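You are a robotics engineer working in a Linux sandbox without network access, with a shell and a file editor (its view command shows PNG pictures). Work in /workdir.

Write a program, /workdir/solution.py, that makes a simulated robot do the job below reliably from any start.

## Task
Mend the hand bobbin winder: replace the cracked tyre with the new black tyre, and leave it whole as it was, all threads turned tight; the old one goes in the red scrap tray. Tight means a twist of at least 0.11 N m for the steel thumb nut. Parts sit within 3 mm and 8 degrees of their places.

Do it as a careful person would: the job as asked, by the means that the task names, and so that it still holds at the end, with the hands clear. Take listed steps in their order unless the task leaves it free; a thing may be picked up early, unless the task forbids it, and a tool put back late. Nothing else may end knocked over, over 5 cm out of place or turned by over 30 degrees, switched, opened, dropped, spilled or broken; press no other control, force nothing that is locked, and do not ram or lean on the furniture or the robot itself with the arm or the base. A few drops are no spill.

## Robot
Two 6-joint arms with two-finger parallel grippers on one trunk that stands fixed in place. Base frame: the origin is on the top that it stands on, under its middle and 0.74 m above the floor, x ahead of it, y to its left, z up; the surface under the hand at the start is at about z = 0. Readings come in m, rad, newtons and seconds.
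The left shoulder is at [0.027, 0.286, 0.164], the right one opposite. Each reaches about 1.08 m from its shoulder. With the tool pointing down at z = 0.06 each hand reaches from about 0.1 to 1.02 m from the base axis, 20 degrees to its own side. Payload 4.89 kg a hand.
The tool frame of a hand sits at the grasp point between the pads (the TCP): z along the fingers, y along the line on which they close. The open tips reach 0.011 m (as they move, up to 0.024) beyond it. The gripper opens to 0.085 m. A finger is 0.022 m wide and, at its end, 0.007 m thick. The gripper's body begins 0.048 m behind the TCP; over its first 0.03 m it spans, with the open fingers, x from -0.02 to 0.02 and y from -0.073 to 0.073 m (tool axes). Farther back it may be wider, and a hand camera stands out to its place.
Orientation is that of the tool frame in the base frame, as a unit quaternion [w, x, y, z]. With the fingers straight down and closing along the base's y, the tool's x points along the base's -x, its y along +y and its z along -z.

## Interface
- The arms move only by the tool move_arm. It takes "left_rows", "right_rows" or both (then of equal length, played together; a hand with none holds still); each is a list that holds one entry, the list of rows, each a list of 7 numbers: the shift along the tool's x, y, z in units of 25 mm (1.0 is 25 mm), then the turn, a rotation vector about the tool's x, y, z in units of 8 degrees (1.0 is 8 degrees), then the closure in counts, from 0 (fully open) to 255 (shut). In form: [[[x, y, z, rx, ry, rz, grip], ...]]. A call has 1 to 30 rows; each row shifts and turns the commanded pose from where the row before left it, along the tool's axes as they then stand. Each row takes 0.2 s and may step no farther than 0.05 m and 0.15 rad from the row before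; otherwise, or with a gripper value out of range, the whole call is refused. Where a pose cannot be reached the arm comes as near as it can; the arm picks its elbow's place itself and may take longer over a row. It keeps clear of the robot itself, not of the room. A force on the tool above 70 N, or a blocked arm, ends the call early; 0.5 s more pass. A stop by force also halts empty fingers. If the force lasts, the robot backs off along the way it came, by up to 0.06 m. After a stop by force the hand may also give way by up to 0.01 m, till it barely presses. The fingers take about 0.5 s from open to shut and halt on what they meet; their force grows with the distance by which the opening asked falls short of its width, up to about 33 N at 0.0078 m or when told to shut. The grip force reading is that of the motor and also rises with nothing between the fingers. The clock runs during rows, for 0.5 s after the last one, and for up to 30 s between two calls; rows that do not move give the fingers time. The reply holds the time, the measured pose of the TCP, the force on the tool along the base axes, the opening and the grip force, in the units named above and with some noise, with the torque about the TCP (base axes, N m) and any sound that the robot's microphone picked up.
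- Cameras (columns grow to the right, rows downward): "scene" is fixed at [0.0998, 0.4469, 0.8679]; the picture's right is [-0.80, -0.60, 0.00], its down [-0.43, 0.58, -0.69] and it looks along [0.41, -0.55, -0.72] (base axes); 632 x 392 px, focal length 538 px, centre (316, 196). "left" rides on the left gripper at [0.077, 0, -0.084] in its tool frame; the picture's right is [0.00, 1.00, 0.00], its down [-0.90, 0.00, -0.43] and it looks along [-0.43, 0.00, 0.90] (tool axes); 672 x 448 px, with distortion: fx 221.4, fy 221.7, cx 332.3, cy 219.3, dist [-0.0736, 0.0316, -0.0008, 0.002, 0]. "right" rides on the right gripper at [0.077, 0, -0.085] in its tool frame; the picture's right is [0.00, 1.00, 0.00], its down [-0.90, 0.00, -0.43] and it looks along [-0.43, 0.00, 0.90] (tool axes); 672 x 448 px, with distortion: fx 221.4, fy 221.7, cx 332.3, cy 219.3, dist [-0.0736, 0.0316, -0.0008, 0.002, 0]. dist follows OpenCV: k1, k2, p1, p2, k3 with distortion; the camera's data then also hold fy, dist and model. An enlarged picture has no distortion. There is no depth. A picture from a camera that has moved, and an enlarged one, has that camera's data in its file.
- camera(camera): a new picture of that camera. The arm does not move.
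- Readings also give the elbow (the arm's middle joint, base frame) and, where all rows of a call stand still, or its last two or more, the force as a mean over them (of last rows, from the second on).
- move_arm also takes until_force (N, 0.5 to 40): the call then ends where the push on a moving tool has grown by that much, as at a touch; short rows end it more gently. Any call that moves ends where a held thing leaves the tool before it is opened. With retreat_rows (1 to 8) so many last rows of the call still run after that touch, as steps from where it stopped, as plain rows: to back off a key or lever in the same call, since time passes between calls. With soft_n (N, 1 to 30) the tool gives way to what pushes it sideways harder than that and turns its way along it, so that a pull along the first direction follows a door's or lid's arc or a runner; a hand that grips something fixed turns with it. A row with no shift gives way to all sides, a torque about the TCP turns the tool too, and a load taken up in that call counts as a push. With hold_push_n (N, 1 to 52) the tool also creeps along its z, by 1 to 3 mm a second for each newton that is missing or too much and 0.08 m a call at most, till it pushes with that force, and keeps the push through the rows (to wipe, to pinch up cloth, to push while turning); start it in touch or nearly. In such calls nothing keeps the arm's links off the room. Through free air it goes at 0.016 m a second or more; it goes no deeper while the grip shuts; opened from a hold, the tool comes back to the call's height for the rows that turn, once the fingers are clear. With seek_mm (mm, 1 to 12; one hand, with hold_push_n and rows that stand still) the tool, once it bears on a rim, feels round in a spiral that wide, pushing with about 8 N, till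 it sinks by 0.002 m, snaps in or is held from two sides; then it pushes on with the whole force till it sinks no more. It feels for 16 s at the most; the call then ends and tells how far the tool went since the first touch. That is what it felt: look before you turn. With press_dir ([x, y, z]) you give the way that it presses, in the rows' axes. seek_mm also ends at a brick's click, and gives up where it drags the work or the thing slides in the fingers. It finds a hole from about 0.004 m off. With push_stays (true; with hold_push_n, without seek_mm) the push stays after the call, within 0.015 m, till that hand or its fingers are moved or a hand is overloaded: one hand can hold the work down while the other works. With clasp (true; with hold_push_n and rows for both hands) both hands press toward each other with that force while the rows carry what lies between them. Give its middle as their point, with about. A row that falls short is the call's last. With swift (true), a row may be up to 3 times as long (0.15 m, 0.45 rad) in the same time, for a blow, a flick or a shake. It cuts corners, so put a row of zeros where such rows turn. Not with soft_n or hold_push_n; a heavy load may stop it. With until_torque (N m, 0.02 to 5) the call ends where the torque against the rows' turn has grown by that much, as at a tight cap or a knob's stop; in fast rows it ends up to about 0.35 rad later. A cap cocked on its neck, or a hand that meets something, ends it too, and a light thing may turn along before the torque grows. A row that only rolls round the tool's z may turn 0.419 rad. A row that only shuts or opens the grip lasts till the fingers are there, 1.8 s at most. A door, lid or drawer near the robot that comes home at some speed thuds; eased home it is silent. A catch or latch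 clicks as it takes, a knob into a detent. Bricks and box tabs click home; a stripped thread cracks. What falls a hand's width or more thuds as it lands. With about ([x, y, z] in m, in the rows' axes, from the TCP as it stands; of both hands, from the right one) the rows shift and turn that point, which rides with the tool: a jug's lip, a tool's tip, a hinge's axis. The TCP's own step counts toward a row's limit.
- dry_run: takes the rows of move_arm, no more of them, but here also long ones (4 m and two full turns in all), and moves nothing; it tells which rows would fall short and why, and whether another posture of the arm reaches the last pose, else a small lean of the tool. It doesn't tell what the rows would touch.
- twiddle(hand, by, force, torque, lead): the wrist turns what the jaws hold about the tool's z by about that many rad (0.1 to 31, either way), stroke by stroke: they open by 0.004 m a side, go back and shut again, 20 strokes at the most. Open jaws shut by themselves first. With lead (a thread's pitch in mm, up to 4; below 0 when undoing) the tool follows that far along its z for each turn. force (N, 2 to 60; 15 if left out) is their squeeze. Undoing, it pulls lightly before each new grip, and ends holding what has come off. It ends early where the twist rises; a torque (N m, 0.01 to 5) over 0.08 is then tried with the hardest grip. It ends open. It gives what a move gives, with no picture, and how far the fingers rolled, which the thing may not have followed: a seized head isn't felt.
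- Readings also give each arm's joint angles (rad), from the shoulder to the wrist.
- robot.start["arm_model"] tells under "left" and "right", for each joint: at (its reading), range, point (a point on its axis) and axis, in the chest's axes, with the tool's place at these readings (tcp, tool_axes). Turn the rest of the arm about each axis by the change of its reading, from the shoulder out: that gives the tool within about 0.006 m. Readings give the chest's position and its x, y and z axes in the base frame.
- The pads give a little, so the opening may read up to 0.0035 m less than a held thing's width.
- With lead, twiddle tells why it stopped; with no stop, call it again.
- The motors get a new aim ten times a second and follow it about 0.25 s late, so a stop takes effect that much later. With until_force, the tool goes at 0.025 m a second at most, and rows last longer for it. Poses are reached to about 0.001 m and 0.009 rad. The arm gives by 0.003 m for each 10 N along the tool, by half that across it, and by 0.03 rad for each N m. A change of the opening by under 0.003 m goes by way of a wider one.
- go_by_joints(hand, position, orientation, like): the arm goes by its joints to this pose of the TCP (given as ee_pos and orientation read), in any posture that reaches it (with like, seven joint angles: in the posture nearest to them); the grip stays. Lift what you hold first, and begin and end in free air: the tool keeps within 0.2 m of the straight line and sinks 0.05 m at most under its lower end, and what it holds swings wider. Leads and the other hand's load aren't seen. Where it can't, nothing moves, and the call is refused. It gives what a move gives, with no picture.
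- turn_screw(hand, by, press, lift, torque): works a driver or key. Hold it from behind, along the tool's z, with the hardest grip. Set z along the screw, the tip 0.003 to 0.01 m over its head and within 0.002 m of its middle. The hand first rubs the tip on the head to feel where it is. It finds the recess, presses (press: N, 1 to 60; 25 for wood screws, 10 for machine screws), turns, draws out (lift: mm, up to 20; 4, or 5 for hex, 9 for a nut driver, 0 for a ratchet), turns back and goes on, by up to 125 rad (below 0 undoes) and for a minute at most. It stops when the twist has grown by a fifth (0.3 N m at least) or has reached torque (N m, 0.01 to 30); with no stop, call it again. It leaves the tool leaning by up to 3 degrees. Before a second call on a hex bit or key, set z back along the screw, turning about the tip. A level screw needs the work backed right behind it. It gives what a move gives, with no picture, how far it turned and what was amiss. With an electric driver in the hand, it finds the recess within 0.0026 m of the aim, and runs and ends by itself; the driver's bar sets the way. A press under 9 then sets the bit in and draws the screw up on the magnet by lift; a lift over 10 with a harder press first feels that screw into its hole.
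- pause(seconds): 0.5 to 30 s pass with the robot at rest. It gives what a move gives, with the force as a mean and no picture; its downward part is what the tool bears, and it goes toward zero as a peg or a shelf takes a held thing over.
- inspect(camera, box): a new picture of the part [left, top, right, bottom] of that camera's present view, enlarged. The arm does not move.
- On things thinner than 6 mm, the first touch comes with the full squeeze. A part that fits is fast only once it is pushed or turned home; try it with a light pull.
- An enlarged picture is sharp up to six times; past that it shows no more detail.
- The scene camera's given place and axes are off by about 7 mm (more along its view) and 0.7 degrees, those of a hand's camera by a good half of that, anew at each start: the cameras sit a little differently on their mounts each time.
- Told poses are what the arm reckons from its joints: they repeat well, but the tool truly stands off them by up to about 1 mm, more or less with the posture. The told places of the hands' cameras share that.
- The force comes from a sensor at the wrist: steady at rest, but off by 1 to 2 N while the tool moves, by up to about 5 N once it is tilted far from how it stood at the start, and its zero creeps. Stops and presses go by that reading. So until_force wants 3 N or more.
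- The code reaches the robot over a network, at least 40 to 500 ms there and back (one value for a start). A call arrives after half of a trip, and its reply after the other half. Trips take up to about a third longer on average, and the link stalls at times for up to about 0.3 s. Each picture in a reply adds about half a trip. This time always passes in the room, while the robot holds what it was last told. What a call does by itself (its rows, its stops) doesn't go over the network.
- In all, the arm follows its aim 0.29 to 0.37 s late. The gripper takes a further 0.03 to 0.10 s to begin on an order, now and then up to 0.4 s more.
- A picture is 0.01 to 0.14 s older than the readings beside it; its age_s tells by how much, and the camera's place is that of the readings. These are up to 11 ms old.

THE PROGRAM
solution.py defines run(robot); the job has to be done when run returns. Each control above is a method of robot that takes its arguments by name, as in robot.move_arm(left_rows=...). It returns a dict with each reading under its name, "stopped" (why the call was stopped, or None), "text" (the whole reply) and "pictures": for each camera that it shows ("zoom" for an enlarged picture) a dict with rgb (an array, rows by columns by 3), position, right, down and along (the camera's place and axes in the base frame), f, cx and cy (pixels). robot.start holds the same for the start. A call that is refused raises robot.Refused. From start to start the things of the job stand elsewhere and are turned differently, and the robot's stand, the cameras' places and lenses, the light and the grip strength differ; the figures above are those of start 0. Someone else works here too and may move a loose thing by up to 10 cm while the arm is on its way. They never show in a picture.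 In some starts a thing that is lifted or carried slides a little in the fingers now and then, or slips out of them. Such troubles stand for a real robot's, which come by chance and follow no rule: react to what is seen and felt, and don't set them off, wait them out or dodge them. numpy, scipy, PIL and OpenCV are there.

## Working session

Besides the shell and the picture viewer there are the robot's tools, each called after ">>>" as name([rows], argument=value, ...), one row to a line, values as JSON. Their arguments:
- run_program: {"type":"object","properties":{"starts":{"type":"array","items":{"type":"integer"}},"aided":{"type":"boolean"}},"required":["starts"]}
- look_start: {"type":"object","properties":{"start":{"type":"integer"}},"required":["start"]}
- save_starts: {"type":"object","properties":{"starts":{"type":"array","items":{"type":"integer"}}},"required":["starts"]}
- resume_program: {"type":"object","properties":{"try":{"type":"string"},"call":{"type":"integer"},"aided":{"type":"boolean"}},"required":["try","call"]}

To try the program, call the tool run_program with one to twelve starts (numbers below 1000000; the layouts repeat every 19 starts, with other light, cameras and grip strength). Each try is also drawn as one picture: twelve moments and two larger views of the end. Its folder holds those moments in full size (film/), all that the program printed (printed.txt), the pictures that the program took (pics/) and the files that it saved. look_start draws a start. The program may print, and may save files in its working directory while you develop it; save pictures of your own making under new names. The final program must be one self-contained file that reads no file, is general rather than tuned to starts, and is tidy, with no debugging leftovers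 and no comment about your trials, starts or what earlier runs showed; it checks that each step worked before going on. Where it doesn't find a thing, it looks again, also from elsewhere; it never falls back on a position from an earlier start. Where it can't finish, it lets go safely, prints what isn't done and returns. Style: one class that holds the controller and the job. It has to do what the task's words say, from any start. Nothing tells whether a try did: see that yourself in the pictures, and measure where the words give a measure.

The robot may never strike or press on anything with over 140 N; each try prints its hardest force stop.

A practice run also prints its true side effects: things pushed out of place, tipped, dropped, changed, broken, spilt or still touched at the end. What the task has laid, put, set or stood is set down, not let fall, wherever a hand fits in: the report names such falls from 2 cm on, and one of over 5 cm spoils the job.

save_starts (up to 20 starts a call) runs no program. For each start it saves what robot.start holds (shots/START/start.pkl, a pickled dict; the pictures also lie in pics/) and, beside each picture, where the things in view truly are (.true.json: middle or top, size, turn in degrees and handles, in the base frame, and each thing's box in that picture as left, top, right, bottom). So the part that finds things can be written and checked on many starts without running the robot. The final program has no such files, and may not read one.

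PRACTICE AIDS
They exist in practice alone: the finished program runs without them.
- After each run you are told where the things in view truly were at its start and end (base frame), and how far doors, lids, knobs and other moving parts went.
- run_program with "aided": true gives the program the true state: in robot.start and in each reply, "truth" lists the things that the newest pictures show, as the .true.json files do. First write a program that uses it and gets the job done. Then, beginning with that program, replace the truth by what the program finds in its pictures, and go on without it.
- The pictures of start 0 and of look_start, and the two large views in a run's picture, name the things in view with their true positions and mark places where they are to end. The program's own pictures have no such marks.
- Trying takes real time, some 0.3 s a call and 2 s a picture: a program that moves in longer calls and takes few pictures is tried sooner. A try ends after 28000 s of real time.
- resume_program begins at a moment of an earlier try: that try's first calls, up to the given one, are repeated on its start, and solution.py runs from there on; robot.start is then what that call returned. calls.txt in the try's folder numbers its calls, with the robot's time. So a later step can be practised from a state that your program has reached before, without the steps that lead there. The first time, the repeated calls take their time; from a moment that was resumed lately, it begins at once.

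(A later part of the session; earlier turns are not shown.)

```bash
cd /workdir; ls; wc -l core.py devtail.py; cat core.py
```

```text
core.py
dat.py
devtail.py
e10.py
exp1.py
exp2.py
exp3.py
exp4.py
exp5.py
exp6.py
exp7.py
exp8.py
exp9.py
lib0.py
mkres.py
mont.py
mounts.pkl
ov.py
pics
runs
shots
solution.py
start0
t1.py
t2.py
t3.py
t4.py
t5.py
t6.py
t7.py
t8.py
vis.py
  908 core.py
   41 devtail.py
  949 total
"""Mend the hand bobbin winder: swap its cracked tyre for the new black one.

The right hand does the work and sees with its own camera; the left one waits aside.
All parts are rings, and are found by fitting their round edges to enlarged pictures.
"""
from collections import namedtuple
from types import SimpleNamespace

import cv2
import numpy as np
from scipy.optimize import least_squares
from scipy.spatial.transform import Rotation

MM = 0.001
UP = np.array([0.0, 0.0, 1.0])

# width, height: the part's size.  seat: depth of its top under the tight nut's top.
# hold: how far beyond the TCP its top lies in the fingers.  bore: radius of its hole.
# tint: log(red / green) and log(blue / green) of its top.
# edges: arcs round its axis as (radius in mm, depth under the top in mm,
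# first and last angle in degrees with 0 toward the camera, weight).
Part = namedtuple("Part", "name width height seat hold bore tint mottled edges")
NEUTRAL, TEAL, BRASS = (0.0, 0.0), (-0.6, 0.05), (0.2, -0.8)
TYRE_EDGES = ((16.0, 0.8, 90, 270, 1.0), (16.0, 9.2, -75, 75, 1.0),
              (8.0, 1.0, -80, 80, 0.4), (9.0, 0.0, 0, 360, 0.3))
NUT = Part("thumb nut", 23.6 * MM, 14 * MM, 0.0, 14 * MM, 2.7 * MM, NEUTRAL, False,
           ((2.73, 0.0, 0, 360, 1.2), (10.9, 0.0, 0, 360, 1.0),
            (11.6, 1.1, -100, 100, 0.4), (11.6, 9.0, -70, 70, 0.3)))
BOBBIN = Part("bobbin", 20.3 * MM, 11.5 * MM, 14.5 * MM, 14.5 * MM, 3.6 * MM, TEAL, False,
              ((10.1, 0.0, 0, 360, 1.0), (3.6, 0.0, 0, 360, 0.6),
               (3.05, 0.5, 0, 360, 0.4), (10.15, 11.5, -75, 75, 0.5)))
FLANGE = Part("flange", 25.5 * MM, 8 * MM, 26 * MM, 17 * MM, 4.1 * MM, BRASS, False,
              ((12.4, 0.0, 0, 360, 1.0), (4.1, 0.0, 0, 360, 0.8),
               (13.0, 0.6, -90, 90, 0.4), (13.0, 7.4, -75, 75, 0.5)))
OLD_TYRE = Part("cracked tyre", 31.5 * MM, 10 * MM, 35 * MM, 15 * MM, 9 * MM, NEUTRAL, True,
                TYRE_EDGES)
NEW_TYRE = OLD_TYRE._replace(name="new tyre", mottled=False)

# What stays on the winder; these edges' depths count from the tight nut's top.
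TIP_EDGES = ((1.5, 3.0, 0, 360, 0.5), (2.5, 4.0, 90, 270, 0.4))
HUB_EDGES = ((6.5, 34.2, -140, 140, 0.5), (7.5, 35.2, -120, 120, 0.5))
PULLEY_EDGES = ((13.0, 45.5, -110, 110, 0.7),)
TIP_DEPTH = 3 * MM
NUT_OVER_BOARD = 70.5 * MM
NUT_RISE = 6 * MM            # from tight to where the nut leaves its thread
PITCH = 0.8                  # mm
TIGHT = 0.2                  # N m; well over the twist asked for, well under what strips
WHEEL_RADIUS = 50 * MM
WHEEL_TO_SPINDLE = 66.3 * MM
BASE_SIZE, WHEEL_OFF_MIDDLE = (0.19, 0.115), 0.03
TRAY_SIZE = (0.11, 0.09)
BOARD_THICKNESS = 9 * MM
BASE_TOP, WHEEL_DISH, TRAY_FLOOR, TRAY_RIM = 19 * MM, 33 * MM, 4 * MM, 22 * MM  # over the board

FINGER_REACH = 23.8 * MM     # of the shut fingers beyond the TCP
WRIST_OFFSET = 0.134         # how far the hand hangs to the left of the arm's plane
SHUT = 255
CARRY = 35 * MM              # height of the TCP over the nut when the hand travels
LEFT_REST = (0.5, 0.4, 0.68)  # high up, with the shoulder turned clear of the board
SURVEY_HEIGHT = 0.38
SURVEY_PLACES = ((0.30, -0.08), (0.32, 0.1), (0.34, -0.25), (0.45, -0.08))

# Charts are rasters of the table seen from above: rows run along x, columns along y.
CELL = 2 * MM
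CHART_CORNER = np.array([0.0, -0.8])
CHART_SHAPE = (400, 800)

SEEN = 0.22                  # least edge support of a thing that is really there
TRIES = 5


def unit(vector):
    return vector / np.linalg.norm(vector)


def heading(angle):
    return np.array([np.cos(angle), np.sin(angle), 0.0])


def wrap(angle, near=0.0):
    return near + (angle - near + np.pi) % (2 * np.pi) - np.pi


def at_height(point, z):
    return np.array([point[0], point[1], z])


def square(reach, step):
    """Level offsets that fill a square."""
    line = np.arange(-round(reach / step), round(reach / step) + 1) * step
    x, y = np.meshgrid(line, line)
    return np.stack([x.ravel(), y.ravel(), np.zeros(x.size)], -1)


def hand_axes(yaw, lean=0.0):
    """The tool's axes: fingers down, its camera looking along the yaw, its tips leant back."""
    return Rotation.from_euler("ZY", [yaw, lean]).as_matrix() @ np.diag([-1.0, 1.0, -1.0])


def lowered(edges, depth):
    return tuple((r, d + depth / MM, *rest) for r, d, *rest in edges)


def project(view, points):
    ray = (points - view.eye) @ view.axes
    depth = np.maximum(ray[..., 2], MM)
    x, y = ray[..., 0] / depth, ray[..., 1] / depth
    if view.dist is not None:
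        k1, k2, p1, p2, k3 = view.dist
        r2 = x * x + y * y
        gain = 1 + r2 * (k1 + r2 * (k2 + r2 * k3))
        x, y = (x * gain + 2 * p1 * x * y + p2 * (r2 + 2 * x * x),
                y * gain + p1 * (r2 + 2 * y * y) + 2 * p2 * x * y)
    return np.stack([view.fx * x + view.cx, view.fy * y + view.cy], -1)


def pixels_per_metre(view, point):
    return view.fx / ((point - view.eye) @ view.axes[:, 2])


def sample(view, image, points):
    """The image's values at a two-dimensional array of points in the room."""
    return cv2.remap(image, project(view, points).astype(np.float32), None, cv2.INTER_LINEAR)


def edge_tensor(view, blur):
    """Direction of the picture's colour edges, scaled so that faint ones count too."""
    sigma = round(max(blur, 0.8), 1)
    if sigma not in view.tensors:
        smooth = cv2.GaussianBlur(view.colour, (0, 0), sigma)
        gx = cv2.Sobel(smooth, -1, 1, 0, scale=sigma / 8)
        gy = cv2.Sobel(smooth, -1, 0, 1, scale=sigma / 8)
        tensor = np.dstack([(gx * gx).mean(2), (gx * gy).mean(2), (gy * gy).mean(2)])
        disc = cv2.getStructuringElement(cv2.MORPH_ELLIPSE, (2 * int(2 * sigma) + 1,) * 2)
        peak = cv2.dilate(np.sqrt(tensor[..., 0] + tensor[..., 2]), disc)
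        peak = cv2.GaussianBlur(peak, (0, 0), sigma)
        view.tensors[sigma] = tensor / ((peak + 0.03) ** 2)[..., None]
    return view.tensors[sigma]


def outline(edges, axis, to_eye):
    """Points along the edges (from the middle of the top), their tangents and weights."""
    front = unit(to_eye - axis * (to_eye @ axis))
    side = np.cross(axis, front)
    points, tangents, weights = [], [], []
    for radius, depth, first, last, weight in edges:
        count = int((last - first) / 7.5)
        angle = np.radians(first + (np.arange(count) + 0.5) * (last - first) / count)[:, None]
        points.append((radius * (np.cos(angle) * front + np.sin(angle) * side) - depth * axis) * MM)
        tangents.append(np.cos(angle) * side - np.sin(angle) * front)
        weights.append(np.full(count, weight / count))
    weights = np.concatenate(weights)
    return np.vstack(points), np.vstack(tangents), weights / weights.sum()


def support(view, edges, tops, blur=0.2 * MM, axis=UP):
    """How well the picture bears out these edges (1 at best) for each of some nearby places."""
    tops = np.atleast_2d(tops)
    middle = tops.mean(0)
    points, tangents, weights = outline(edges, axis, view.eye - middle)
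    run = project(view, middle + points + tangents * 0.1 * MM) - project(view, middle + points)
    u, v = (run / np.linalg.norm(run, axis=1)[:, None]).T
    tensor = sample(view, edge_tensor(view, blur * pixels_per_metre(view, middle)),
                    tops[:, None] + points)
    across = tensor[..., 0] * v * v - 2 * tensor[..., 1] * u * v + tensor[..., 2] * u * u
    along = tensor[..., 0] + tensor[..., 2] - across
    return (np.sqrt(np.maximum(across, 0)) - np.sqrt(np.maximum(along, 0))) @ weights


def fit(view, edges, guess, reach, depth=0.0, axis=UP):
    """The place near the guess (so far sideways, so far along the view) that fits best."""
    top = guess
    stages = ((reach, 0.6 * MM, depth, 4 * MM, 0.45 * MM),
              (0.9 * MM, 0.15 * MM, min(depth, 4 * MM), MM, 0.2 * MM),
              (0.16 * MM, 0.04 * MM, 0.0, MM, 0.2 * MM))
    for span, step, depth_span, depth_step, blur in stages:
        ray, found = unit(top - view.eye), []
        count = round(depth_span / depth_step)
        for shift in np.arange(-count, count + 1) * depth_step:
            tops = top + shift * ray + square(span, step)
            scores = support(view, edges, tops, blur, axis)
            found.append((scores.max(), tops[scores.argmax()]))
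        score, top = max(found, key=lambda pair: pair[0])
    return top, score


def chart(view, z):
    """The picture's colours laid out on a level plane."""
    cells = np.stack(np.indices(CHART_SHAPE), -1) * CELL + CHART_CORNER
    return sample(view, view.colour, np.dstack([cells, np.full(CHART_SHAPE, z)]))


def cell_of(points):
    cells = np.rint((np.asarray(points)[..., :2] - CHART_CORNER) / CELL).astype(int)
    cells = np.clip(cells, 0, np.array(CHART_SHAPE) - 1)
    return cells[..., 0], cells[..., 1]


def paint_disc(raster, middle, radius, value):
    row, column = cell_of(middle)
    cv2.circle(raster, (int(column), int(row)), round(radius / CELL), float(value), -1)


def paint_box(raster, middle, angle, size, value):
    along, across = heading(angle) * size[0] / 2, heading(angle + np.pi / 2) * size[1] / 2
    corners = [middle + along + across, middle + along - across,
               middle - along - across, middle - along + across]
    cv2.fillConvexPoly(raster, np.int32(cell_of(corners)[::-1]).T.copy(), float(value))


def boxes(mask):
    """The boxes round a chart's patches, with the share of each that its hull fills."""
    for contour in cv2.findContours(np.uint8(mask), cv2.RETR_EXTERNAL, cv2.CHAIN_APPROX_SIMPLE)[0]:
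        hull = cv2.convexHull(contour)
        corners = cv2.boxPoints(cv2.minAreaRect(hull))[:, ::-1] * CELL + CHART_CORNER
        short, long = sorted((corners[1] - corners[0], corners[2] - corners[1]), key=np.linalg.norm)
        size = np.linalg.norm([long, short], axis=1)
        if size[1] > 0.04:
            yield SimpleNamespace(middle=at_height(corners.mean(0), 0.0), size=size,
                                  angle=np.arctan2(long[1], long[0]),
                                  fill=cv2.contourArea(hull) * CELL ** 2 / size.prod())


class WinderRepair:
    """Controller and job. A step that cannot be done raises RuntimeError."""

    def __init__(self, robot):
        self.robot = robot
        self.reading = robot.start
        self.closure = {"left": 0, "right": 0}
        self.held = None
        self.grip = None             # the held part's top in the tool's frame

        picture, (tcp, axes) = robot.start["pictures"]["right"], self.pose()
        self.lens = picture
        self.lens_place = axes.T @ (np.array(picture["position"]) - tcp)
        self.lens_axes = axes.T @ np.array([picture["right"], picture["down"], picture["along"]]).T
        self.mount = np.zeros(6)     # the camera's true shift and turn from where it is told to be
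        self.white = None            # colour of the plain table, which carries the light's cast

        self.spindle = None          # where the tight nut's top belongs
        self.facing = None           # direction from the spindle to the wheel
        self.board = self.tray = self.overview = None
        self.stack = [OLD_TYRE, FLANGE, BOBBIN, NUT]
        self.places = {}             # where the top of each loose part was last seen

    # ---- The arms

    def pose(self, hand="right"):
        w, x, y, z = self.reading[hand + "_orientation"]
        return np.array(self.reading[hand + "_ee_pos"]), Rotation.from_quat([x, y, z, w]).as_matrix()

    @property
    def tcp(self):
        return self.pose()[0]

    def bearing(self, hand="right"):
        """Yaw and lean of the hand; the yaw is counted within the wrist's travel."""
        axes = self.pose(hand)[1]
        yaw = wrap(np.arctan2(-axes[0, 1], axes[1, 1]), self.reading[hand + "_joint angles"][0])
        return yaw, np.arctan2(-axes[:, 2] @ heading(yaw), -axes[2, 2])

    def rows(self, position, yaw=None, lean=None, step=0.03, hand="right"):
        """Rows for a straight way to a pose."""
        start, axes = self.pose(hand)
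        before = np.array(self.bearing(hand))
        after = np.array([before[0] if yaw is None else yaw, before[1] if lean is None else lean])
        count = int(max(np.linalg.norm(position - start) / step,
                        np.linalg.norm(after - before) / 0.14)) + 1
        rows = []
        for share in np.arange(1, count + 1) / count:
            aim = hand_axes(*(before + share * (after - before)))
            shift = axes.T @ (position - start) / count
            turn = Rotation.from_matrix(axes.T @ aim).as_rotvec(degrees=True)
            rows.append([*(shift / 0.025).tolist(), *(turn / 8).tolist(), self.closure[hand]])
            axes = aim
        return rows

    def play(self, rows, hand="right", **options):
        """Play rows; True if nothing stopped them."""
        for first in range(0, len(rows), 30):
            self.reading = self.robot.move_arm(**{hand + "_rows": [rows[first:first + 30]]}, **options)
            if self.reading["stopped"]:
                return False
        return True

    def move(self, position, yaw=None, lean=None, step=0.03, hand="right"):
        """Go straight through free air; True if the hand got there."""
        rows = self.rows(position, yaw, lean, step, hand)
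        done = self.play(rows + [[0] * 6 + [self.closure[hand]]], hand)
        return done and np.linalg.norm(self.pose(hand)[0] - position) < 4 * MM

    def travel(self, position, yaw, lean=0.0):
        """Go to a pose at a height that clears the winder."""
        height = max(position[2], self.spindle[2] + CARRY)
        if self.tcp[2] < self.spindle[2] + CARRY - 3 * MM:
            if not self.move(at_height(self.tcp, self.spindle[2] + CARRY)):
                return False
        return self.move(at_height(position, height), yaw, lean)

    def settle(self, position):
        """Come down to a place in two moves, the second of which mends the first one's error."""
        return self.move(position + 4 * MM * UP) and self.move(position)

    def feel(self, z, step=2 * MM, force=4):
        """Go straight up or down to a height, but only as far as a touch; True if it got there."""
        return self.play(self.rows(at_height(self.tcp, z), step=step), until_force=force)

    def set_fingers(self, closure):
        if closure != self.closure["right"]:
            self.closure["right"] = closure
            self.play([[0] * 6 + [closure]])

    def open_to(self, gap):
        self.set_fingers(int(np.clip(253 - gap / MM * 2.95, 0, SHUT)))
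        self.held = None

    def holds(self, part):
        """Whether the shut fingers stand as wide as the part."""
        gap = self.reading["right_finger_gap"]
        there = self.closure["right"] == SHUT and -3.5 * MM < gap - part.width < 2 * MM
< truncated lines 358-628 >
...e, [(round(s, 2), t.round(3)) for s, t in found[:3]])
        return [(score, top) for score, top in found[:6] if score > 0.6 * SEEN
                and np.linalg.norm((top - self.spindle)[:2]) > 0.02]

    def scan(self, part):
        """Search the whole board from high up; yields the places worth a close look."""
        along = heading(self.board.angle)
        for shift in (0.0, 0.12, -0.12):
            stand = self.board.middle + shift * along
            stand[0] = max(stand[0] + 0.03, 0.3)
            self.open_to(0.085)
            self.travel(at_height(stand, SURVEY_HEIGHT - 0.04), wrap(0.0, self.wrist_middle(stand)))
            self.spot_tray(self.look())
            found = []
            for tile in (-0.25, 0.0, 0.25):
                middle = at_height(self.board.middle + tile * along, self.board_z)
                found += self.sightings(part, self.zoom(middle, 0.17), middle, 0.16)
            found.sort(key=lambda pair: -pair[0])
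            tried = [top for other, top in self.places.items() if other.edges != part.edges]
            for _, top in found[:5]:
                if all(np.linalg.norm(top - other) > 0.015 for other in tried):
                    tried.append(top)
                    yield top

    def grasp_bearing(self, part, top):
        """The yaw and lean in reach that leave the hand most room at a place, or None."""
        room = self.room(top[2] - part.height, part)
        middle, options = self.wrist_middle(top), []
        for yaw in middle + np.radians(np.arange(-150, 151, 10)):
            ahead, side = heading(yaw), heading(yaw + np.pi / 2)
            spans = np.array([7, 14, 25, -7, -14, -25])[:, None] * MM
            fingers = top + (spans + np.sign(spans) * part.width / 2) * side
            crowding = np.maximum(0.02 - room[cell_of(fingers)], 0).sum()
            bulk = top + np.array([0.075 * side, -0.075 * side, -0.11 * ahead])
            overhang = np.maximum(self.beyond_board(bulk), 0).max()
            cost = crowding + 0.3 * overhang + 0.002 * abs(yaw - self.work_yaw())
            options += [(cost + 0.05 * abs(lean), yaw, lean) for lean in (0.0, 0.26, -0.26, 0.5, -0.5)]
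        for lean_limit in (0.0, 0.3, 0.6):
            ranked = [o for o in sorted(options) if lean_limit - 0.3 < abs(o[2]) <= lean_limit]
            for _, yaw, lean in ranked[:2] + ranked[2:40:4]:
                if self.in_reach(self.grasp_point(part, top, yaw, lean), yaw, lean):
                    return yaw, lean
        return None

    def grasp_point(self, part, top, yaw, lean):
        """Where the TCP stands when the fingers hold a part by its sides."""
        tips = top - (FINGER_REACH - part.hold - 11 * MM * abs(np.sin(lean))) * UP
        return tips - FINGER_REACH * hand_axes(yaw, lean)[:, 2]

    def see_part(self, part, guess, reach=0.03):
        """Look at a loose part from where the hand is; True if it lies flat near the guess."""
        view, relief = self.zoom(guess, reach + 0.02), self.relief()
        levels = np.unique(relief[cell_of(guess + square(reach, 5 * MM))])
        found = []
        for level in levels:
            top, score = fit(view, part.edges, at_height(guess, level + part.height), reach)
            if np.abs(relief[cell_of(top + square(4 * MM, 4 * MM))] - level).min() < MM:
                found.append((score, top))
        score, top = max(found, key=lambda pair: pair[0], default=(0.0, guess))
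        self.note("part", part.name, top, score)
        if score > SEEN and self.looks_like(part, view, top):
            self.places[part] = top
            return True
        return False

    def hover_over(self, part, guess):
        """Go over a place, ready to grasp; True if the part is seen there."""
        for _ in range(3):
            bearing = self.grasp_bearing(part, guess)
            if bearing is None:
                return False
            self.open_to(part.width + 0.014)
            self.travel(self.grasp_point(part, guess, *bearing), *bearing)
            if not self.see_part(part, guess):
                return False
            if np.linalg.norm(self.places[part] - guess) < 0.01:
                return True
            guess = self.places[part]
        return False

    def find(self, part):
        """Bring the hand over a loose part, searching for it if it is not where it was."""
        if part in self.places and self.hover_over(part, self.places.pop(part)):
            return
        for guess in self.scan(part):
            if self.hover_over(part, guess):
                return
        raise RuntimeError(f"the {part.name} was not found lying flat within reach")

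    # ---- Handling parts

    def reach_round(self, part, top, yaw, lean=0.0):
        """Go down round a part with open fingers; True if nothing was in the way."""
        point = self.grasp_point(part, top, yaw, lean)
        there = (self.settle(point + (FINGER_REACH - part.hold + 5 * MM) * UP)
                 and self.feel(point[2], 4 * MM))
        tcp, axes = self.pose()
        self.grip = axes.T @ (top - tcp) * (1, 0, 1)
        return there

    def pick_up(self, part):
        """Find a loose part and lift it; True if it is in the fingers."""
        self.find(part)
        if not self.reach_round(part, self.places[part], *self.bearing()):
            return False
        self.set_fingers(SHUT)
        if not self.holds(part):
            return False
        del self.places[part]
        self.move(self.tcp + 0.02 * UP, step=7 * MM)
        return self.holds(part)

    def free_spot(self, part):
        """A place on the board near the spindle with room all round."""
        spots = at_height(self.spindle, self.board_z) + square(0.2, 0.01)
        room = np.minimum(self.room(self.board_z, part)[cell_of(spots)], -self.beyond_board(spots) - 0.02)
        near = spots - self.spindle + 0.1 * heading(self.facing)
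        cost = np.linalg.norm(near[:, :2], axis=1) + 10 * np.maximum(0.05 - room, 0)
        for spot in spots[np.argsort(cost)[:200:5]]:
            if self.in_reach(spot + 0.02 * UP, self.work_yaw(), 0.0):
                return spot
        raise RuntimeError("no free place on the board is within reach")

    def set_down(self, part, spot):
        """Stand the held part on a place and let go; True if it is seen lying there."""
        top = spot + part.height * UP
        yaw, lean = self.bearing()
        if abs(lean) < 0.1:
            yaw, lean = (self.grasp_bearing(part, top) or (yaw, lean))[0], 0.0
        point = self.grasp_point(part, top, yaw, lean)
        if not (self.travel(point, yaw, lean) and self.holds(part) and self.move(point + 0.012 * UP)):
            return False
        self.feel(point[2] - 0.012, force=3.5)
        self.note("set down", part.name, (self.tcp - point) / MM)
        if self.holds(part) and self.tcp[2] > point[2] + 0.01:
            return False
        self.open_to(part.width + 0.012)
        self.move(at_height(self.tcp, point[2] + 0.04))
        return self.see_part(part, top, 0.012)

    def twiddle(self, **options):
        """Turn the nut between the fingers until the wrist has a reason to stop."""
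        self.closure["right"] = None
        for _ in range(6):
            self.reading = self.robot.twiddle(hand="right", force=30, **options)
            if self.reading["stopped"]:
                break
        if "still held" in (self.reading["stopped"] or ""):
            self.set_fingers(SHUT)
        else:
            self.open_to(NUT.width + 0.012)

    def take_off(self, part, rise):
        """Lift the topmost part off the spindle; True if it is in the fingers."""
        if not self.reach_round(part, self.spindle - (part.seat - rise) * UP, self.work_yaw()):
            return False
        if part == NUT:
            self.twiddle(by=-31, lead=-PITCH)
        else:
            self.set_fingers(SHUT)
        if self.holds(part) and self.feel(self.spindle[2] + CARRY, 5 * MM, 10) and self.holds(part):
            self.stack.remove(part)
            return True
        return False

    def fetch(self, part):
        """Get a part into the fingers, from the spindle or from where it lies."""
        if self.holds(part) and part not in self.stack:
            return True
        if part not in self.places:
            rise = self.check_spindle(part)
            if part in self.stack:
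                return self.take_off(part, rise)
        return self.pick_up(part)

    def lay_aside(self, part):
        for _ in range(TRIES):
            if self.fetch(part) and self.set_down(part, self.free_spot(part)):
                return
        raise RuntimeError(f"the {part.name} could not be laid aside")

    def in_tray(self, part):
        """Whether the part was last seen on the tray's floor."""
        sides = np.array([heading(self.tray.angle), heading(self.tray.angle + np.pi / 2)])
        offset = np.abs(sides @ (self.places[part] - self.tray.middle))
        return np.all(offset < (np.array(TRAY_SIZE) - part.width) / 2)

    def find_tray(self):
        """Look at the tray from close by, and survey the table if it is not where it was."""
        self.travel(at_height(self.tray.middle + 0.055 * heading(0.0), self.spindle[2] + CARRY), 0.0)
        if not self.spot_tray(self.look()):
            self.survey()
        self.note("tray", self.tray)

    def scrap(self, part):
        for _ in range(TRIES):
            if self.fetch(part):
                self.find_tray()
                spot = at_height(self.tray.middle, self.board_z + TRAY_FLOOR)
                if self.holds(part) and self.set_down(part, spot) and self.in_tray(part):
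                    return
        raise RuntimeError(f"the {part.name} could not be laid in the tray")

    def see_in_hand(self, part, view):
        """The held part's offset from the TCP, or None if it has slid or tipped in the fingers."""
        tcp, axes = self.pose()
        expected = tcp + axes @ self.grip
        found = []
        for tilt in np.radians((0, -5, 5, -10, 10, -17, 17)):
            axis = -axes @ [np.sin(tilt), 0.0, np.cos(tilt)]
            found.append((*fit(view, part.edges, expected, 4 * MM, axis=axis), tilt))
        top, score, tilt = max(found, key=lambda item: item[1] - 0.2 * abs(item[2]))
        level = found[0][0]
        self.note("in hand", part.name, self.grip / MM, axes.T @ (level - expected) / MM, np.degrees(tilt), np.array([f[1] for f in found]))
        if score < 0.7 * SEEN or abs(tilt) > 0.1 or np.linalg.norm(level - expected) > 2 * MM:
            return None
        return level - tcp

    def thread_on(self, part):
        """Lower the held part over the spindle; True if it went down to where it belongs."""
        yaw = self.work_yaw()
        if abs(self.bearing()[1]) > 0.1:
            return False
        if not self.travel(self.spindle + (CARRY + 8 * MM) * UP + 0.015 * heading(yaw), yaw):
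            return False
        view = self.zoom(self.spindle, 0.042)
        offset = self.see_in_hand(part, view)
        if self.see_spindle(view, self.stack) is None or offset is None:
            return False
        aim = self.spindle - offset
        if part == NEW_TYRE:
            aim -= 0.3 * MM * heading(self.facing)
        seated = aim[2] - part.seat + (NUT_RISE - MM if part == NUT else 0.0)
        if not self.settle(aim + (part.height - TIP_DEPTH + 2.5 * MM) * UP):
            return False
        # A firm push lets the chamfers centre the part; where it bears on a rim, it feels round.
        for _ in range(3):
            self.feel(seated + 1.5 * MM, 1.5 * MM, 10)
            self.note("pushed", part.name, (self.tcp - at_height(aim, seated)) / MM)
            if self.tcp[2] < seated + 2.5 * MM or not self.holds(part):
                break
            self.play([[0] * 6 + [SHUT]] * 5, hold_push_n=8, seek_mm=2.5)
            if self.tcp[2] < seated + 2.5 * MM or not self.holds(part):
                break
        else:
            return False
        self.feel(seated - 2 * MM, MM, 3.5)
        self.note("threaded", part.name, (self.tcp - at_height(aim, seated)) / MM)
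        return True

    def put_on(self, part):
        for _ in range(TRIES):
            if not self.fetch(part):
                continue
            if not self.thread_on(part):
                self.lay_down_held()
            self.check_spindle(part)
            if part in self.stack:
                return
        raise RuntimeError(f"the {part.name} could not be put on the spindle")

    def lay_down_held(self):
        """If a part is still in the fingers, stand it on the board."""
        for _ in range(TRIES):
            if self.held is None or not self.holds(self.held):
                return
            self.set_down(self.held, self.free_spot(self.held))
        raise RuntimeError("what the hand holds could not be set down")

    def tighten(self):
        """Turn the nut down until the twist has risen and it is seen to sit on the bobbin."""
        twisted = False
        for _ in range(TRIES):
            rise = self.check_spindle(NUT)
            if NUT not in self.stack:
                self.put_on(NUT)
            elif twisted and rise < 1.5 * MM:
                return
            elif self.reach_round(NUT, self.spindle + rise * UP, self.work_yaw()):
                self.twiddle(by=31, lead=PITCH, torque=TIGHT)
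                twisted = "torque asked for" in (self.reading["stopped"] or "")
        raise RuntimeError("the nut did not come tight")

    # ---- The job

    def withdraw(self):
        """Set down what is held and take the hand up and clear."""
        self.lay_down_held()
        if self.tcp[2] < 0.25:
            self.move(at_height(self.tcp, 0.25))

    def run(self):
        steps = [("take the left hand aside", self.clear_the_way),
                 ("find the winder and the tray", self.survey),
                 ("line up the camera", self.calibrate),
                 ("find the new tyre", lambda: self.find(NEW_TYRE)),
                 ("take off the nut", lambda: self.lay_aside(NUT)),
                 ("take off the bobbin", lambda: self.lay_aside(BOBBIN)),
                 ("take off the flange", lambda: self.lay_aside(FLANGE)),
                 ("lay the cracked tyre in the tray", lambda: self.scrap(OLD_TYRE)),
                 ("put on the new tyre", lambda: self.put_on(NEW_TYRE)),
                 ("put back the flange", lambda: self.put_on(FLANGE)),
                 ("put back the bobbin", lambda: self.put_on(BOBBIN)),
                 ("put back the nut", lambda: self.put_on(NUT)),
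                 ("tighten the nut", self.tighten)]
        try:
            while steps:
                steps[0][1]()
                steps.pop(0)
            print("The winder is mended.")
        except (RuntimeError, self.robot.Refused) as trouble:
            print(f"Stopped: {trouble}. Not done: {', '.join(name for name, _ in steps)}.")
        self.withdraw()


def run(robot):
    WinderRepair(robot).run()
```

```bash
cd /workdir; cat devtail.py; cat mkres.py; ls runs | tail -20
```

```text
# ======== development only ========
import time as _time, pickle as _pickle, traceback as _tb
np.set_printoptions(precision=4, suppress=True, linewidth=200)
def _fmt(x):
    if isinstance(x, (float, np.floating)): return f"{x:.3f}"
    if isinstance(x, np.ndarray): return str(np.round(x, 4 if np.abs(x).max() < 0.9 else 2).tolist())
    if isinstance(x, (list, tuple)): return "[" + " ".join(_fmt(v) for v in x) + "]"
    return str(x)
class _Spy:
    def __init__(s, robot):
        s._r = robot; s.start = robot.start; s.Refused = robot.Refused; s.f = open("log.txt", "w", buffering=1); s.n = 0; s.t = 0; s.job = None; s.states = {}
    def __getattr__(s, name):
        def call(**kw):
            s.n += 1
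            if name in ("inspect", "camera") and s.job is not None:
                s.states[s.n] = {k: v for k, v in vars(s.job).items() if k not in ("robot", "lens", "overview", "reading", "places", "stack", "held")}
                s.states[s.n] = _pickle.loads(_pickle.dumps(s.states[s.n]))
                s.states[s.n].update(reading={k: v for k, v in s.job.reading.items() if k not in ("pictures", "truth", "arm_model")}, places={p.name: t for p, t in s.job.places.items()}, stack=[p.name for p in s.job.stack], held=s.job.held and s.job.held.name)
            r = getattr(s._r, name)(**kw)
            s.t = r.get("time_s", s.t)
            if "right_ee_pos" in r and name != "dry_run":
                rows = kw.get("right_rows")
                s.f.write(f"  #{s.n} {name} t={s.t} n={len(rows[0]) if rows else ''} p={r['right_ee_pos']} j7={r['right_joint angles'][6]} F={r['right_ft_force']} Tz={r['right_ft_torque'][2]} gap={r['right_finger_gap']}"
                          + (f" STOP {r['stopped'].replace('the force on the tool changed by as much as was asked; the commanded pose now lies on the row','touch').split(chr(39)+'s line')[0]}" if r["stopped"] else "") + (f" rolled {r.get('fingers rolled')}" if name == "twiddle" else "") + "".join(f" {k}={v}" for k, v in r.items() if "sound" in k or "heard" in k) + "\n")
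            elif name == "dry_run":
                s.f.write(f"  #{s.n} dry {r['text'][:100]!r}\n")
            else:
                s.f.write(f"  #{s.n} {name} " + " ".join(f"{t['name'].replace('steel thumb ','')}{t['centre']}/{t.get('tilt')}" for t in r.get("truth") or [] if any(k in t["name"] for k in ("nut", "tyre", "flange", "teal"))) + "\n")
            return r
        return call
def run(robot):
    spy = _Spy(robot)
    WinderRepair.note = lambda self, *a: spy.f.write(f"{spy.t:.0f}s " + " ".join(_fmt(v) for v in a) + "\n")
    job = WinderRepair(spy); spy.job = job
    try:
        job.run()
    except Exception:
        print(_tb.format_exc()[-900:]); spy.f.write(_tb.format_exc())
    _pickle.dump(spy.states, open("states.pkl", "wb"))
"""usage: mkres.py run_dir call exp.py  -> solution.py that restores the job's state as of the last picture before that call"""
import sys,pickle,base64
run,call,exp=sys.argv[1],int(sys.argv[2]),sys.argv[3]
S=pickle.load(open(f'runs/{run}/states.pkl','rb')); k=max(n for n in S if n<=call); st=S[k]
start=pickle.load(open('shots/0/start.pkl','rb'))
lens=dict(start['pictures']['right']); lens['rgb']=None
blob=base64.b64encode(pickle.dumps(dict(state=st,lens=lens,arm_model=start['arm_model']))).decode()
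src=open('core.py').read()+open('devtail.py').read()+f'''
import base64 as _b64
_BLOB=_pickle.loads(_b64.b64decode("{blob}"))
PARTS={{p.name:p for p in (NUT,BOBBIN,FLANGE,OLD_TYRE,NEW_TYRE)}}
def restore(robot):
    spy=_Spy(robot); spy.start=dict(robot.start); spy.start['arm_model']=_BLOB['arm_model']
    lens=dict(_BLOB['lens']); lens['rgb']=np.zeros((448,672,3),np.uint8); spy.start['pictures']=dict(right=lens)
    st=dict(_BLOB['state'])
    if 'right_ee_pos' not in spy.start: spy.start.update(st['reading'])
    WinderRepair.note = lambda self, *a: spy.f.write(f"{{spy.t:.0f}}s " + " ".join(_fmt(v) for v in a) + "\\n")
    job=WinderRepair(spy); spy.job=job
    st['stack']=[PARTS[n] for n in st['stack']]; st['places']={{PARTS[n]:t for n,t in st['places'].items()}}; st['held']=PARTS.get(st['held']); st.pop('reading')
    vars(job).update(st)
    return job,spy
def run(robot):
    job,spy=restore(robot)
    try: experiment(job,spy)
    except Exception: print(_tb.format_exc()[-900:])
    _pickle.dump(spy.states, open("states.pkl", "wb"))
'''+open(exp).read()
open('solution.py','w').write(src); print('state from call',k,st['stack'],st['places'])
009_start8
009_start9
010_start9
011_start0
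011_start11
011_start5
011_start9
012_start9
013_start20
013_start21
013_start22
013_start23
013_start24
013_start25
013_start26
013_start27
013_start28
013_start29
013_start31
013_start36
```

```bash
cd /workdir; sed -n 355,632p core.py
```

```text
            dist=picture.get("dist")))

    def look(self):
        return self.view_of(self.robot.camera(camera="right")["pictures"]["right"])

    def zoom(self, point, reach):
        """An enlarged view that shows so much round a point."""
        tcp, axes = self.pose()
        view = self.view_of(self.lens)
        view.told_eye, view.told_axes = tcp + axes @ self.lens_place, axes @ self.lens_axes
        self.aim(view)
        size = np.array(view.colour.shape[1::-1])
        half = np.clip(reach * pixels_per_metre(view, point), 38, size[1] / 2) * size / size[1]
        middle = np.clip(project(view, point), half, size - half)
        box = [int(v) for v in np.concatenate([middle - half, middle + half])]
        return self.view_of(self.robot.inspect(camera="right", box=box)["pictures"]["zoom"])

    def looks_like(self, part, view, top):
        """Whether the ring at this place has the part's colour and pattern."""
        angles = np.linspace(0, 2 * np.pi, 72, endpoint=False)
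        radii = np.linspace(part.bore + MM, part.width / 2 - 2 * MM, 5)
        points = top + radii[:, None, None] * np.array([heading(a) for a in angles])
        blur = max(0.3 * MM * pixels_per_metre(view, top), 0.5)
        colour = sample(view, cv2.GaussianBlur(view.colour, (0, 0), blur), points) - self.white
        tint = np.median((colour - colour[..., 1:2])[..., ::2], (0, 1))
        light = colour.mean(2)
        mottle = np.mean(np.abs(light - np.roll(light, 2, 1)))
        self.note("colour", part.name, tint, mottle, np.median(light))
        nearest = min((NEUTRAL, TEAL, BRASS), key=lambda known: np.linalg.norm(tint - known))
        return nearest == part.tint and (part.edges != TYRE_EDGES or (mottle > 0.1) == part.mottled)

    def note(self, *things):
        pass

    # ---- The table

    @property
    def board_z(self):
        return self.spindle[2] - NUT_OVER_BOARD

    @property
    def wheel(self):
        return self.spindle + WHEEL_TO_SPINDLE * heading(self.facing)

    def relief(self):
        """A chart of the heights that a part could lie on."""
        heights = np.full(CHART_SHAPE, self.board_z - BOARD_THICKNESS, np.float32)
        paint_box(heights, self.board.middle, self.board.angle, self.board.size, self.board_z)
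        for inset, level in ((0.0, TRAY_RIM), (8 * MM, TRAY_FLOOR)):
            paint_box(heights, self.tray.middle, self.tray.angle, np.array(TRAY_SIZE) - inset,
                      self.board_z + level)
        paint_box(heights, self.wheel - WHEEL_OFF_MIDDLE * heading(self.facing), self.facing,
                  BASE_SIZE, self.board_z + BASE_TOP)
        paint_disc(heights, self.wheel, WHEEL_RADIUS, self.board_z + WHEEL_DISH)
        return heights

    def room(self, floor, part):
        """A chart of the distance to the nearest thing, but for the part, over a floor's height."""
        free = np.uint8(self.relief() < floor + 3 * MM)
        paint_disc(free, self.spindle, 16 * MM, 0)
        paint_disc(free, self.wheel, 14 * MM, 0)
        for other, top in self.places.items():
            if other != part:
                paint_disc(free, top, other.width / 2, 0)
        return cv2.distanceTransform(free, cv2.DIST_L2, 5) * CELL

    def beyond_board(self, points):
        """How far points lie outside the board (negative within it)."""
        sides = np.array([heading(self.board.angle), heading(self.board.angle + np.pi / 2)])
        return (np.abs((points - self.board.middle) @ sides.T) - self.board.size / 2).max(-1)

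    def red_things(self, view, z):
        colour = chart(view, z) - self.white
        red, blue = colour[..., 0] - colour[..., 1], colour[..., 2] - colour[..., 1]
        for least in (0.18, 0.3, 0.12, 0.5):
            mask = np.uint8((red > least) & (np.abs(blue) < 0.2))
            yield from boxes(cv2.morphologyEx(mask, cv2.MORPH_CLOSE, np.ones((3, 3), np.uint8)))

    def spot_tray(self, view):
        for thing in self.red_things(view, self.board_z + TRAY_RIM):
            if thing.fill > 0.92 and np.abs(thing.size - TRAY_SIZE - 0.005).max() < 0.015:
                self.tray = thing
                return True
        return False

    def spot_winder(self, view):
        """Find the red wheel, then the spindle beside it."""
        nut_z = BOARD_THICKNESS + NUT_OVER_BOARD if self.spindle is None else self.spindle[2]
        for thing in self.red_things(view, nut_z - NUT_OVER_BOARD + WHEEL_DISH):
            if thing.fill > 0.87 or np.abs(thing.size - 2 * WHEEL_RADIUS).max() > 0.012:
                continue
            close = self.zoom(at_height(thing.middle, nut_z), 0.095)
            ways = [heading(angle) for angle in np.radians(np.arange(0, 360, 12))]
            top, score = max((fit(close, self.stack_edges(self.stack),
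                                  at_height(thing.middle + WHEEL_TO_SPINDLE * way, nut_z), 9 * MM)
                              for way in ways), key=lambda pair: pair[1])
            self.note("winder", thing.middle, top, score)
            if score > 0.8 * SEEN:
                way = thing.middle - top
                self.spindle, self.facing = top, np.arctan2(way[1], way[0])
                return True
        return False

    def spot_board(self, view):
        """The board is the patch that has the colour found round the winder."""
        colour = cv2.GaussianBlur(chart(view, self.board_z), (0, 0), 1)
        hue = colour - colour.mean(2, keepdims=True)
        ring = self.wheel + 0.135 * np.array([heading(a) for a in np.arange(0, 2 * np.pi, 0.05)])
        alike = np.linalg.norm(hue - np.median(hue[cell_of(ring)], 0), axis=2) < 0.025
        alike = cv2.morphologyEx(np.uint8(alike), cv2.MORPH_OPEN, np.ones((7, 7), np.uint8))
        self.board = max(boxes(alike), key=lambda box: box.size.prod(), default=None)
        return self.board is not None

    def clear_the_way(self):
        """Raise both hands, and take the left one out of the right one's way."""
        for hand in ("left", "right"):
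            start = self.pose(hand)[0]
            self.move(at_height(start, max(SURVEY_HEIGHT, start[2])), hand=hand)
        if not self.move(np.array(LEFT_REST), 0.0, -1.3, hand="left"):
            raise RuntimeError("the left hand did not get aside")

    def survey(self):
        """Find the winder, the board and the tray from high up."""
        self.move(at_height(self.tcp, SURVEY_HEIGHT))
        for place in SURVEY_PLACES:
            self.move(at_height(place, SURVEY_HEIGHT), 0.0, 0.0)
            self.overview = view = self.look()
            self.white = np.median(view.colour, (0, 1))
            if self.spot_winder(view) and self.spot_board(view) and self.spot_tray(view):
                return
        raise RuntimeError("the winder, its board and the tray were not all found")

    def solve_mount(self, views, pixels, height_known):
        """Fit the camera's mount and the nut's place to sightings; gives the worst miss."""
        height = self.spindle[2]

        def misses(values):
            self.mount, nut = values[:6], values[6:]
            seen = [(project(self.aim(view), nut) - pixel) / pixels_per_metre(view, nut)
                    for view, pixel in zip(views, pixels)]
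            return np.concatenate([np.ravel(seen) / (0.1 * MM), self.mount[:3] / (4 * MM),
                                   self.mount[3:] / 0.007,
                                   [(nut[2] - height) / ((0.01 if height_known else 2) * MM)]])

        best = least_squares(misses, np.concatenate([self.mount, self.spindle]), x_scale=MM).x
        self.spindle = best[6:]
        return np.abs(misses(best)[:2 * len(views)]).max() * 0.1 * MM

    def calibrate(self):
        """See the nut from several sides and touch it, to learn how the camera truly sits."""
        middle, work = self.wrist_middle(self.spindle), self.work_yaw()
        for attempt in range(3):
            self.mount = np.zeros(6)
            self.open_to(0.06)
            views, pixels = [], []
            turn = 1.9 + 0.2 * attempt
            for yaw, height in ((work, 0.1), (middle + turn, 0.04), (middle - turn, 0.04), (work, 0.04)):
                self.move(self.spindle + height * UP, yaw, 0.0)
                view = self.zoom(self.spindle, 0.04)
                top, score = fit(view, NUT.edges, self.spindle, 0.022, 0.016)
                self.note("sighting", top, score)
                if score > SEEN:
                    views.append(view)
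                    pixels.append(project(view, top))
                    self.solve_mount(views, pixels, False)
            if len(views) < 4:
                continue
            self.set_fingers(SHUT)
            self.move(self.spindle + (FINGER_REACH + 8 * MM) * UP)
            touched = not self.feel(self.spindle[2] + FINGER_REACH - 8 * MM, MM, 3.5)
            self.spindle[2] = self.tcp[2] - FINGER_REACH if touched else self.spindle[2]
            self.move(self.spindle + CARRY * UP)
            self.solve_mount(views, pixels, True)
            pixels = [project(view, fit(view, NUT.edges, self.spindle, 2 * MM)[0]) for view in views]
            miss = self.solve_mount(views, pixels, True)
            self.note("mount", self.mount / MM, self.spindle, miss / MM, touched)
            if touched and miss < 0.6 * MM:
                self.aim(self.overview)
                self.spot_board(self.overview)
                self.spot_tray(self.overview)
                return
        raise RuntimeError("the hand's camera could not be lined up on the nut")

    # ---- Finding parts

    def stack_edges(self, stack, rise=0.0):
        """The edges that show of the spindle with these parts on it, the topmost raised so far."""
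        edges = () if NUT in stack else TIP_EDGES
        if len(stack) < 2:
            edges += HUB_EDGES if stack else HUB_EDGES + PULLEY_EDGES
        for part in stack[:-1]:
            edges += lowered([(r, d, -75, 75, 0.3) for r, d, first, _, _ in part.edges
                              if r > 10 and first < 0], part.seat)
        return edges + (lowered(stack[-1].edges, stack[-1].seat - rise) if stack else ())

    def see_spindle(self, view, stack, reach=8 * MM):
        """Find the spindle anew; gives how far the topmost part stands over its seat, or None."""
        rises = np.arange(0, NUT_RISE + MM, MM) if NUT in stack else (0.0,)
        found = [(*fit(view, self.stack_edges(stack, rise), self.spindle, reach), rise) for rise in rises]
        top, score, rise = max(found, key=lambda item: item[1])
        own = 1.0
        if stack:
            own = support(view, stack[-1].edges, top - (stack[-1].seat - rise) * UP)[0]
        tip = support(view, TIP_EDGES, top)[0]
        self.note("spindle", [p.name for p in stack], top, score, own, tip, rise / MM)
        if min(score, own) < SEEN:
            return None
        self.spindle = top
        return rise

    def check_spindle(self, part):
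        """Look whether the part is on the spindle; gives how far the topmost one is raised."""
        others = [other for other in self.stack if other != part]
        for attempt in range(4):
            if attempt == 2:
                self.survey()
            self.open_to(part.width + 0.012)
            self.travel(self.spindle + (CARRY + attempt % 2 * 0.04) * UP, self.work_yaw())
            view = self.zoom(self.spindle - 0.02 * UP, 0.04)
            for stack in (others + [part], others):
                rise = self.see_spindle(view, stack, 0.015)
                if rise is not None:
                    self.stack = stack
                    return rise
        raise RuntimeError("what is on the spindle could not be made out")

    def sightings(self, part, view, middle, reach):
        """The likeliest places of a loose part within a wide view, the best first."""
        relief, found = self.relief(), []
        for tile in middle + square(reach, 0.04):
            tops = tile + square(0.02, MM)
            tops[:, 2] = relief[cell_of(tops)] + part.height
            pixel = project(view, tops.mean(0))
            if np.all(pixel > -40) and np.all(pixel < np.array(view.colour.shape[1::-1]) + 40):
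                scores = support(view, part.edges, tops, 0.7 * MM)
                found.append((scores.max(), tops[scores.argmax()]))
        found.sort(key=lambda pair: -pair[0])
        self.note("sightings", part.name, [(round(s, 2), t.round(3)) for s, t in found[:3]])
        return [(score, top) for score, top in found[:6] if score > 0.6 * SEEN
                and np.linalg.norm((top - self.spindle)[:2]) > 0.02]

    def scan(self, part):
        """Search the whole board from high up; yields the places worth a close look."""
        along = heading(self.board.angle)
        for shift in (0.0, 0.12, -0.12):
            stand = self.board.middle + shift * along
            stand[0] = max(stand[0] + 0.03, 0.3)
            self.open_to(0.085)
            self.travel(at_height(stand, SURVEY_HEIGHT - 0.04), wrap(0.0, self.wrist_middle(stand)))
            self.spot_tray(self.look())
            found = []
            for tile in (-0.25, 0.0, 0.25):
                middle = at_height(self.board.middle + tile * along, self.board_z)
                found += self.sightings(part, self.zoom(middle, 0.17), middle, 0.16)
            found.sort(key=lambda pair: -pair[0])
            tried = [top for other, top in self.places.items() if other.edges != part.edges]
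            for _, top in found[:5]:
                if all(np.linalg.norm(top - other) > 0.015 for other in tried):
                    tried.append(top)
                    yield top

    def grasp_bearing(self, part, top):
        """The yaw and lean in reach that leave the hand most room at a place, or None."""
        room = self.room(top[2] - part.height, part)
        middle, options = self.wrist_middle(top), []
        for yaw in middle + np.radians(np.arange(-150, 151, 10)):
            ahead, side = heading(yaw), heading(yaw + np.pi / 2)
            spans = np.array([7, 14, 25, -7, -14, -25])[:, None] * MM
            fingers = top + (spans + np.sign(spans) * part.width / 2) * side
            crowding = np.maximum(0.02 - room[cell_of(fingers)], 0).sum()
            bulk = top + np.array([0.075 * side, -0.075 * side, -0.11 * ahead])
            overhang = np.maximum(self.beyond_board(bulk), 0).max()
            cost = crowding + 0.3 * overhang + 0.002 * abs(yaw - self.work_yaw())
            options += [(cost + 0.05 * abs(lean), yaw, lean) for lean in (0.0, 0.26, -0.26, 0.5, -0.5)]
        for lean_limit in (0.0, 0.3, 0.6):
            ranked = [o for o in sorted(options) if lean_limit - 0.3 < abs(o[2]) <= lean_limit]
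            for _, yaw, lean in ranked[:2] + ranked[2:40:4]:
                if self.in_reach(self.grasp_point(part, top, yaw, lean), yaw, lean):
```

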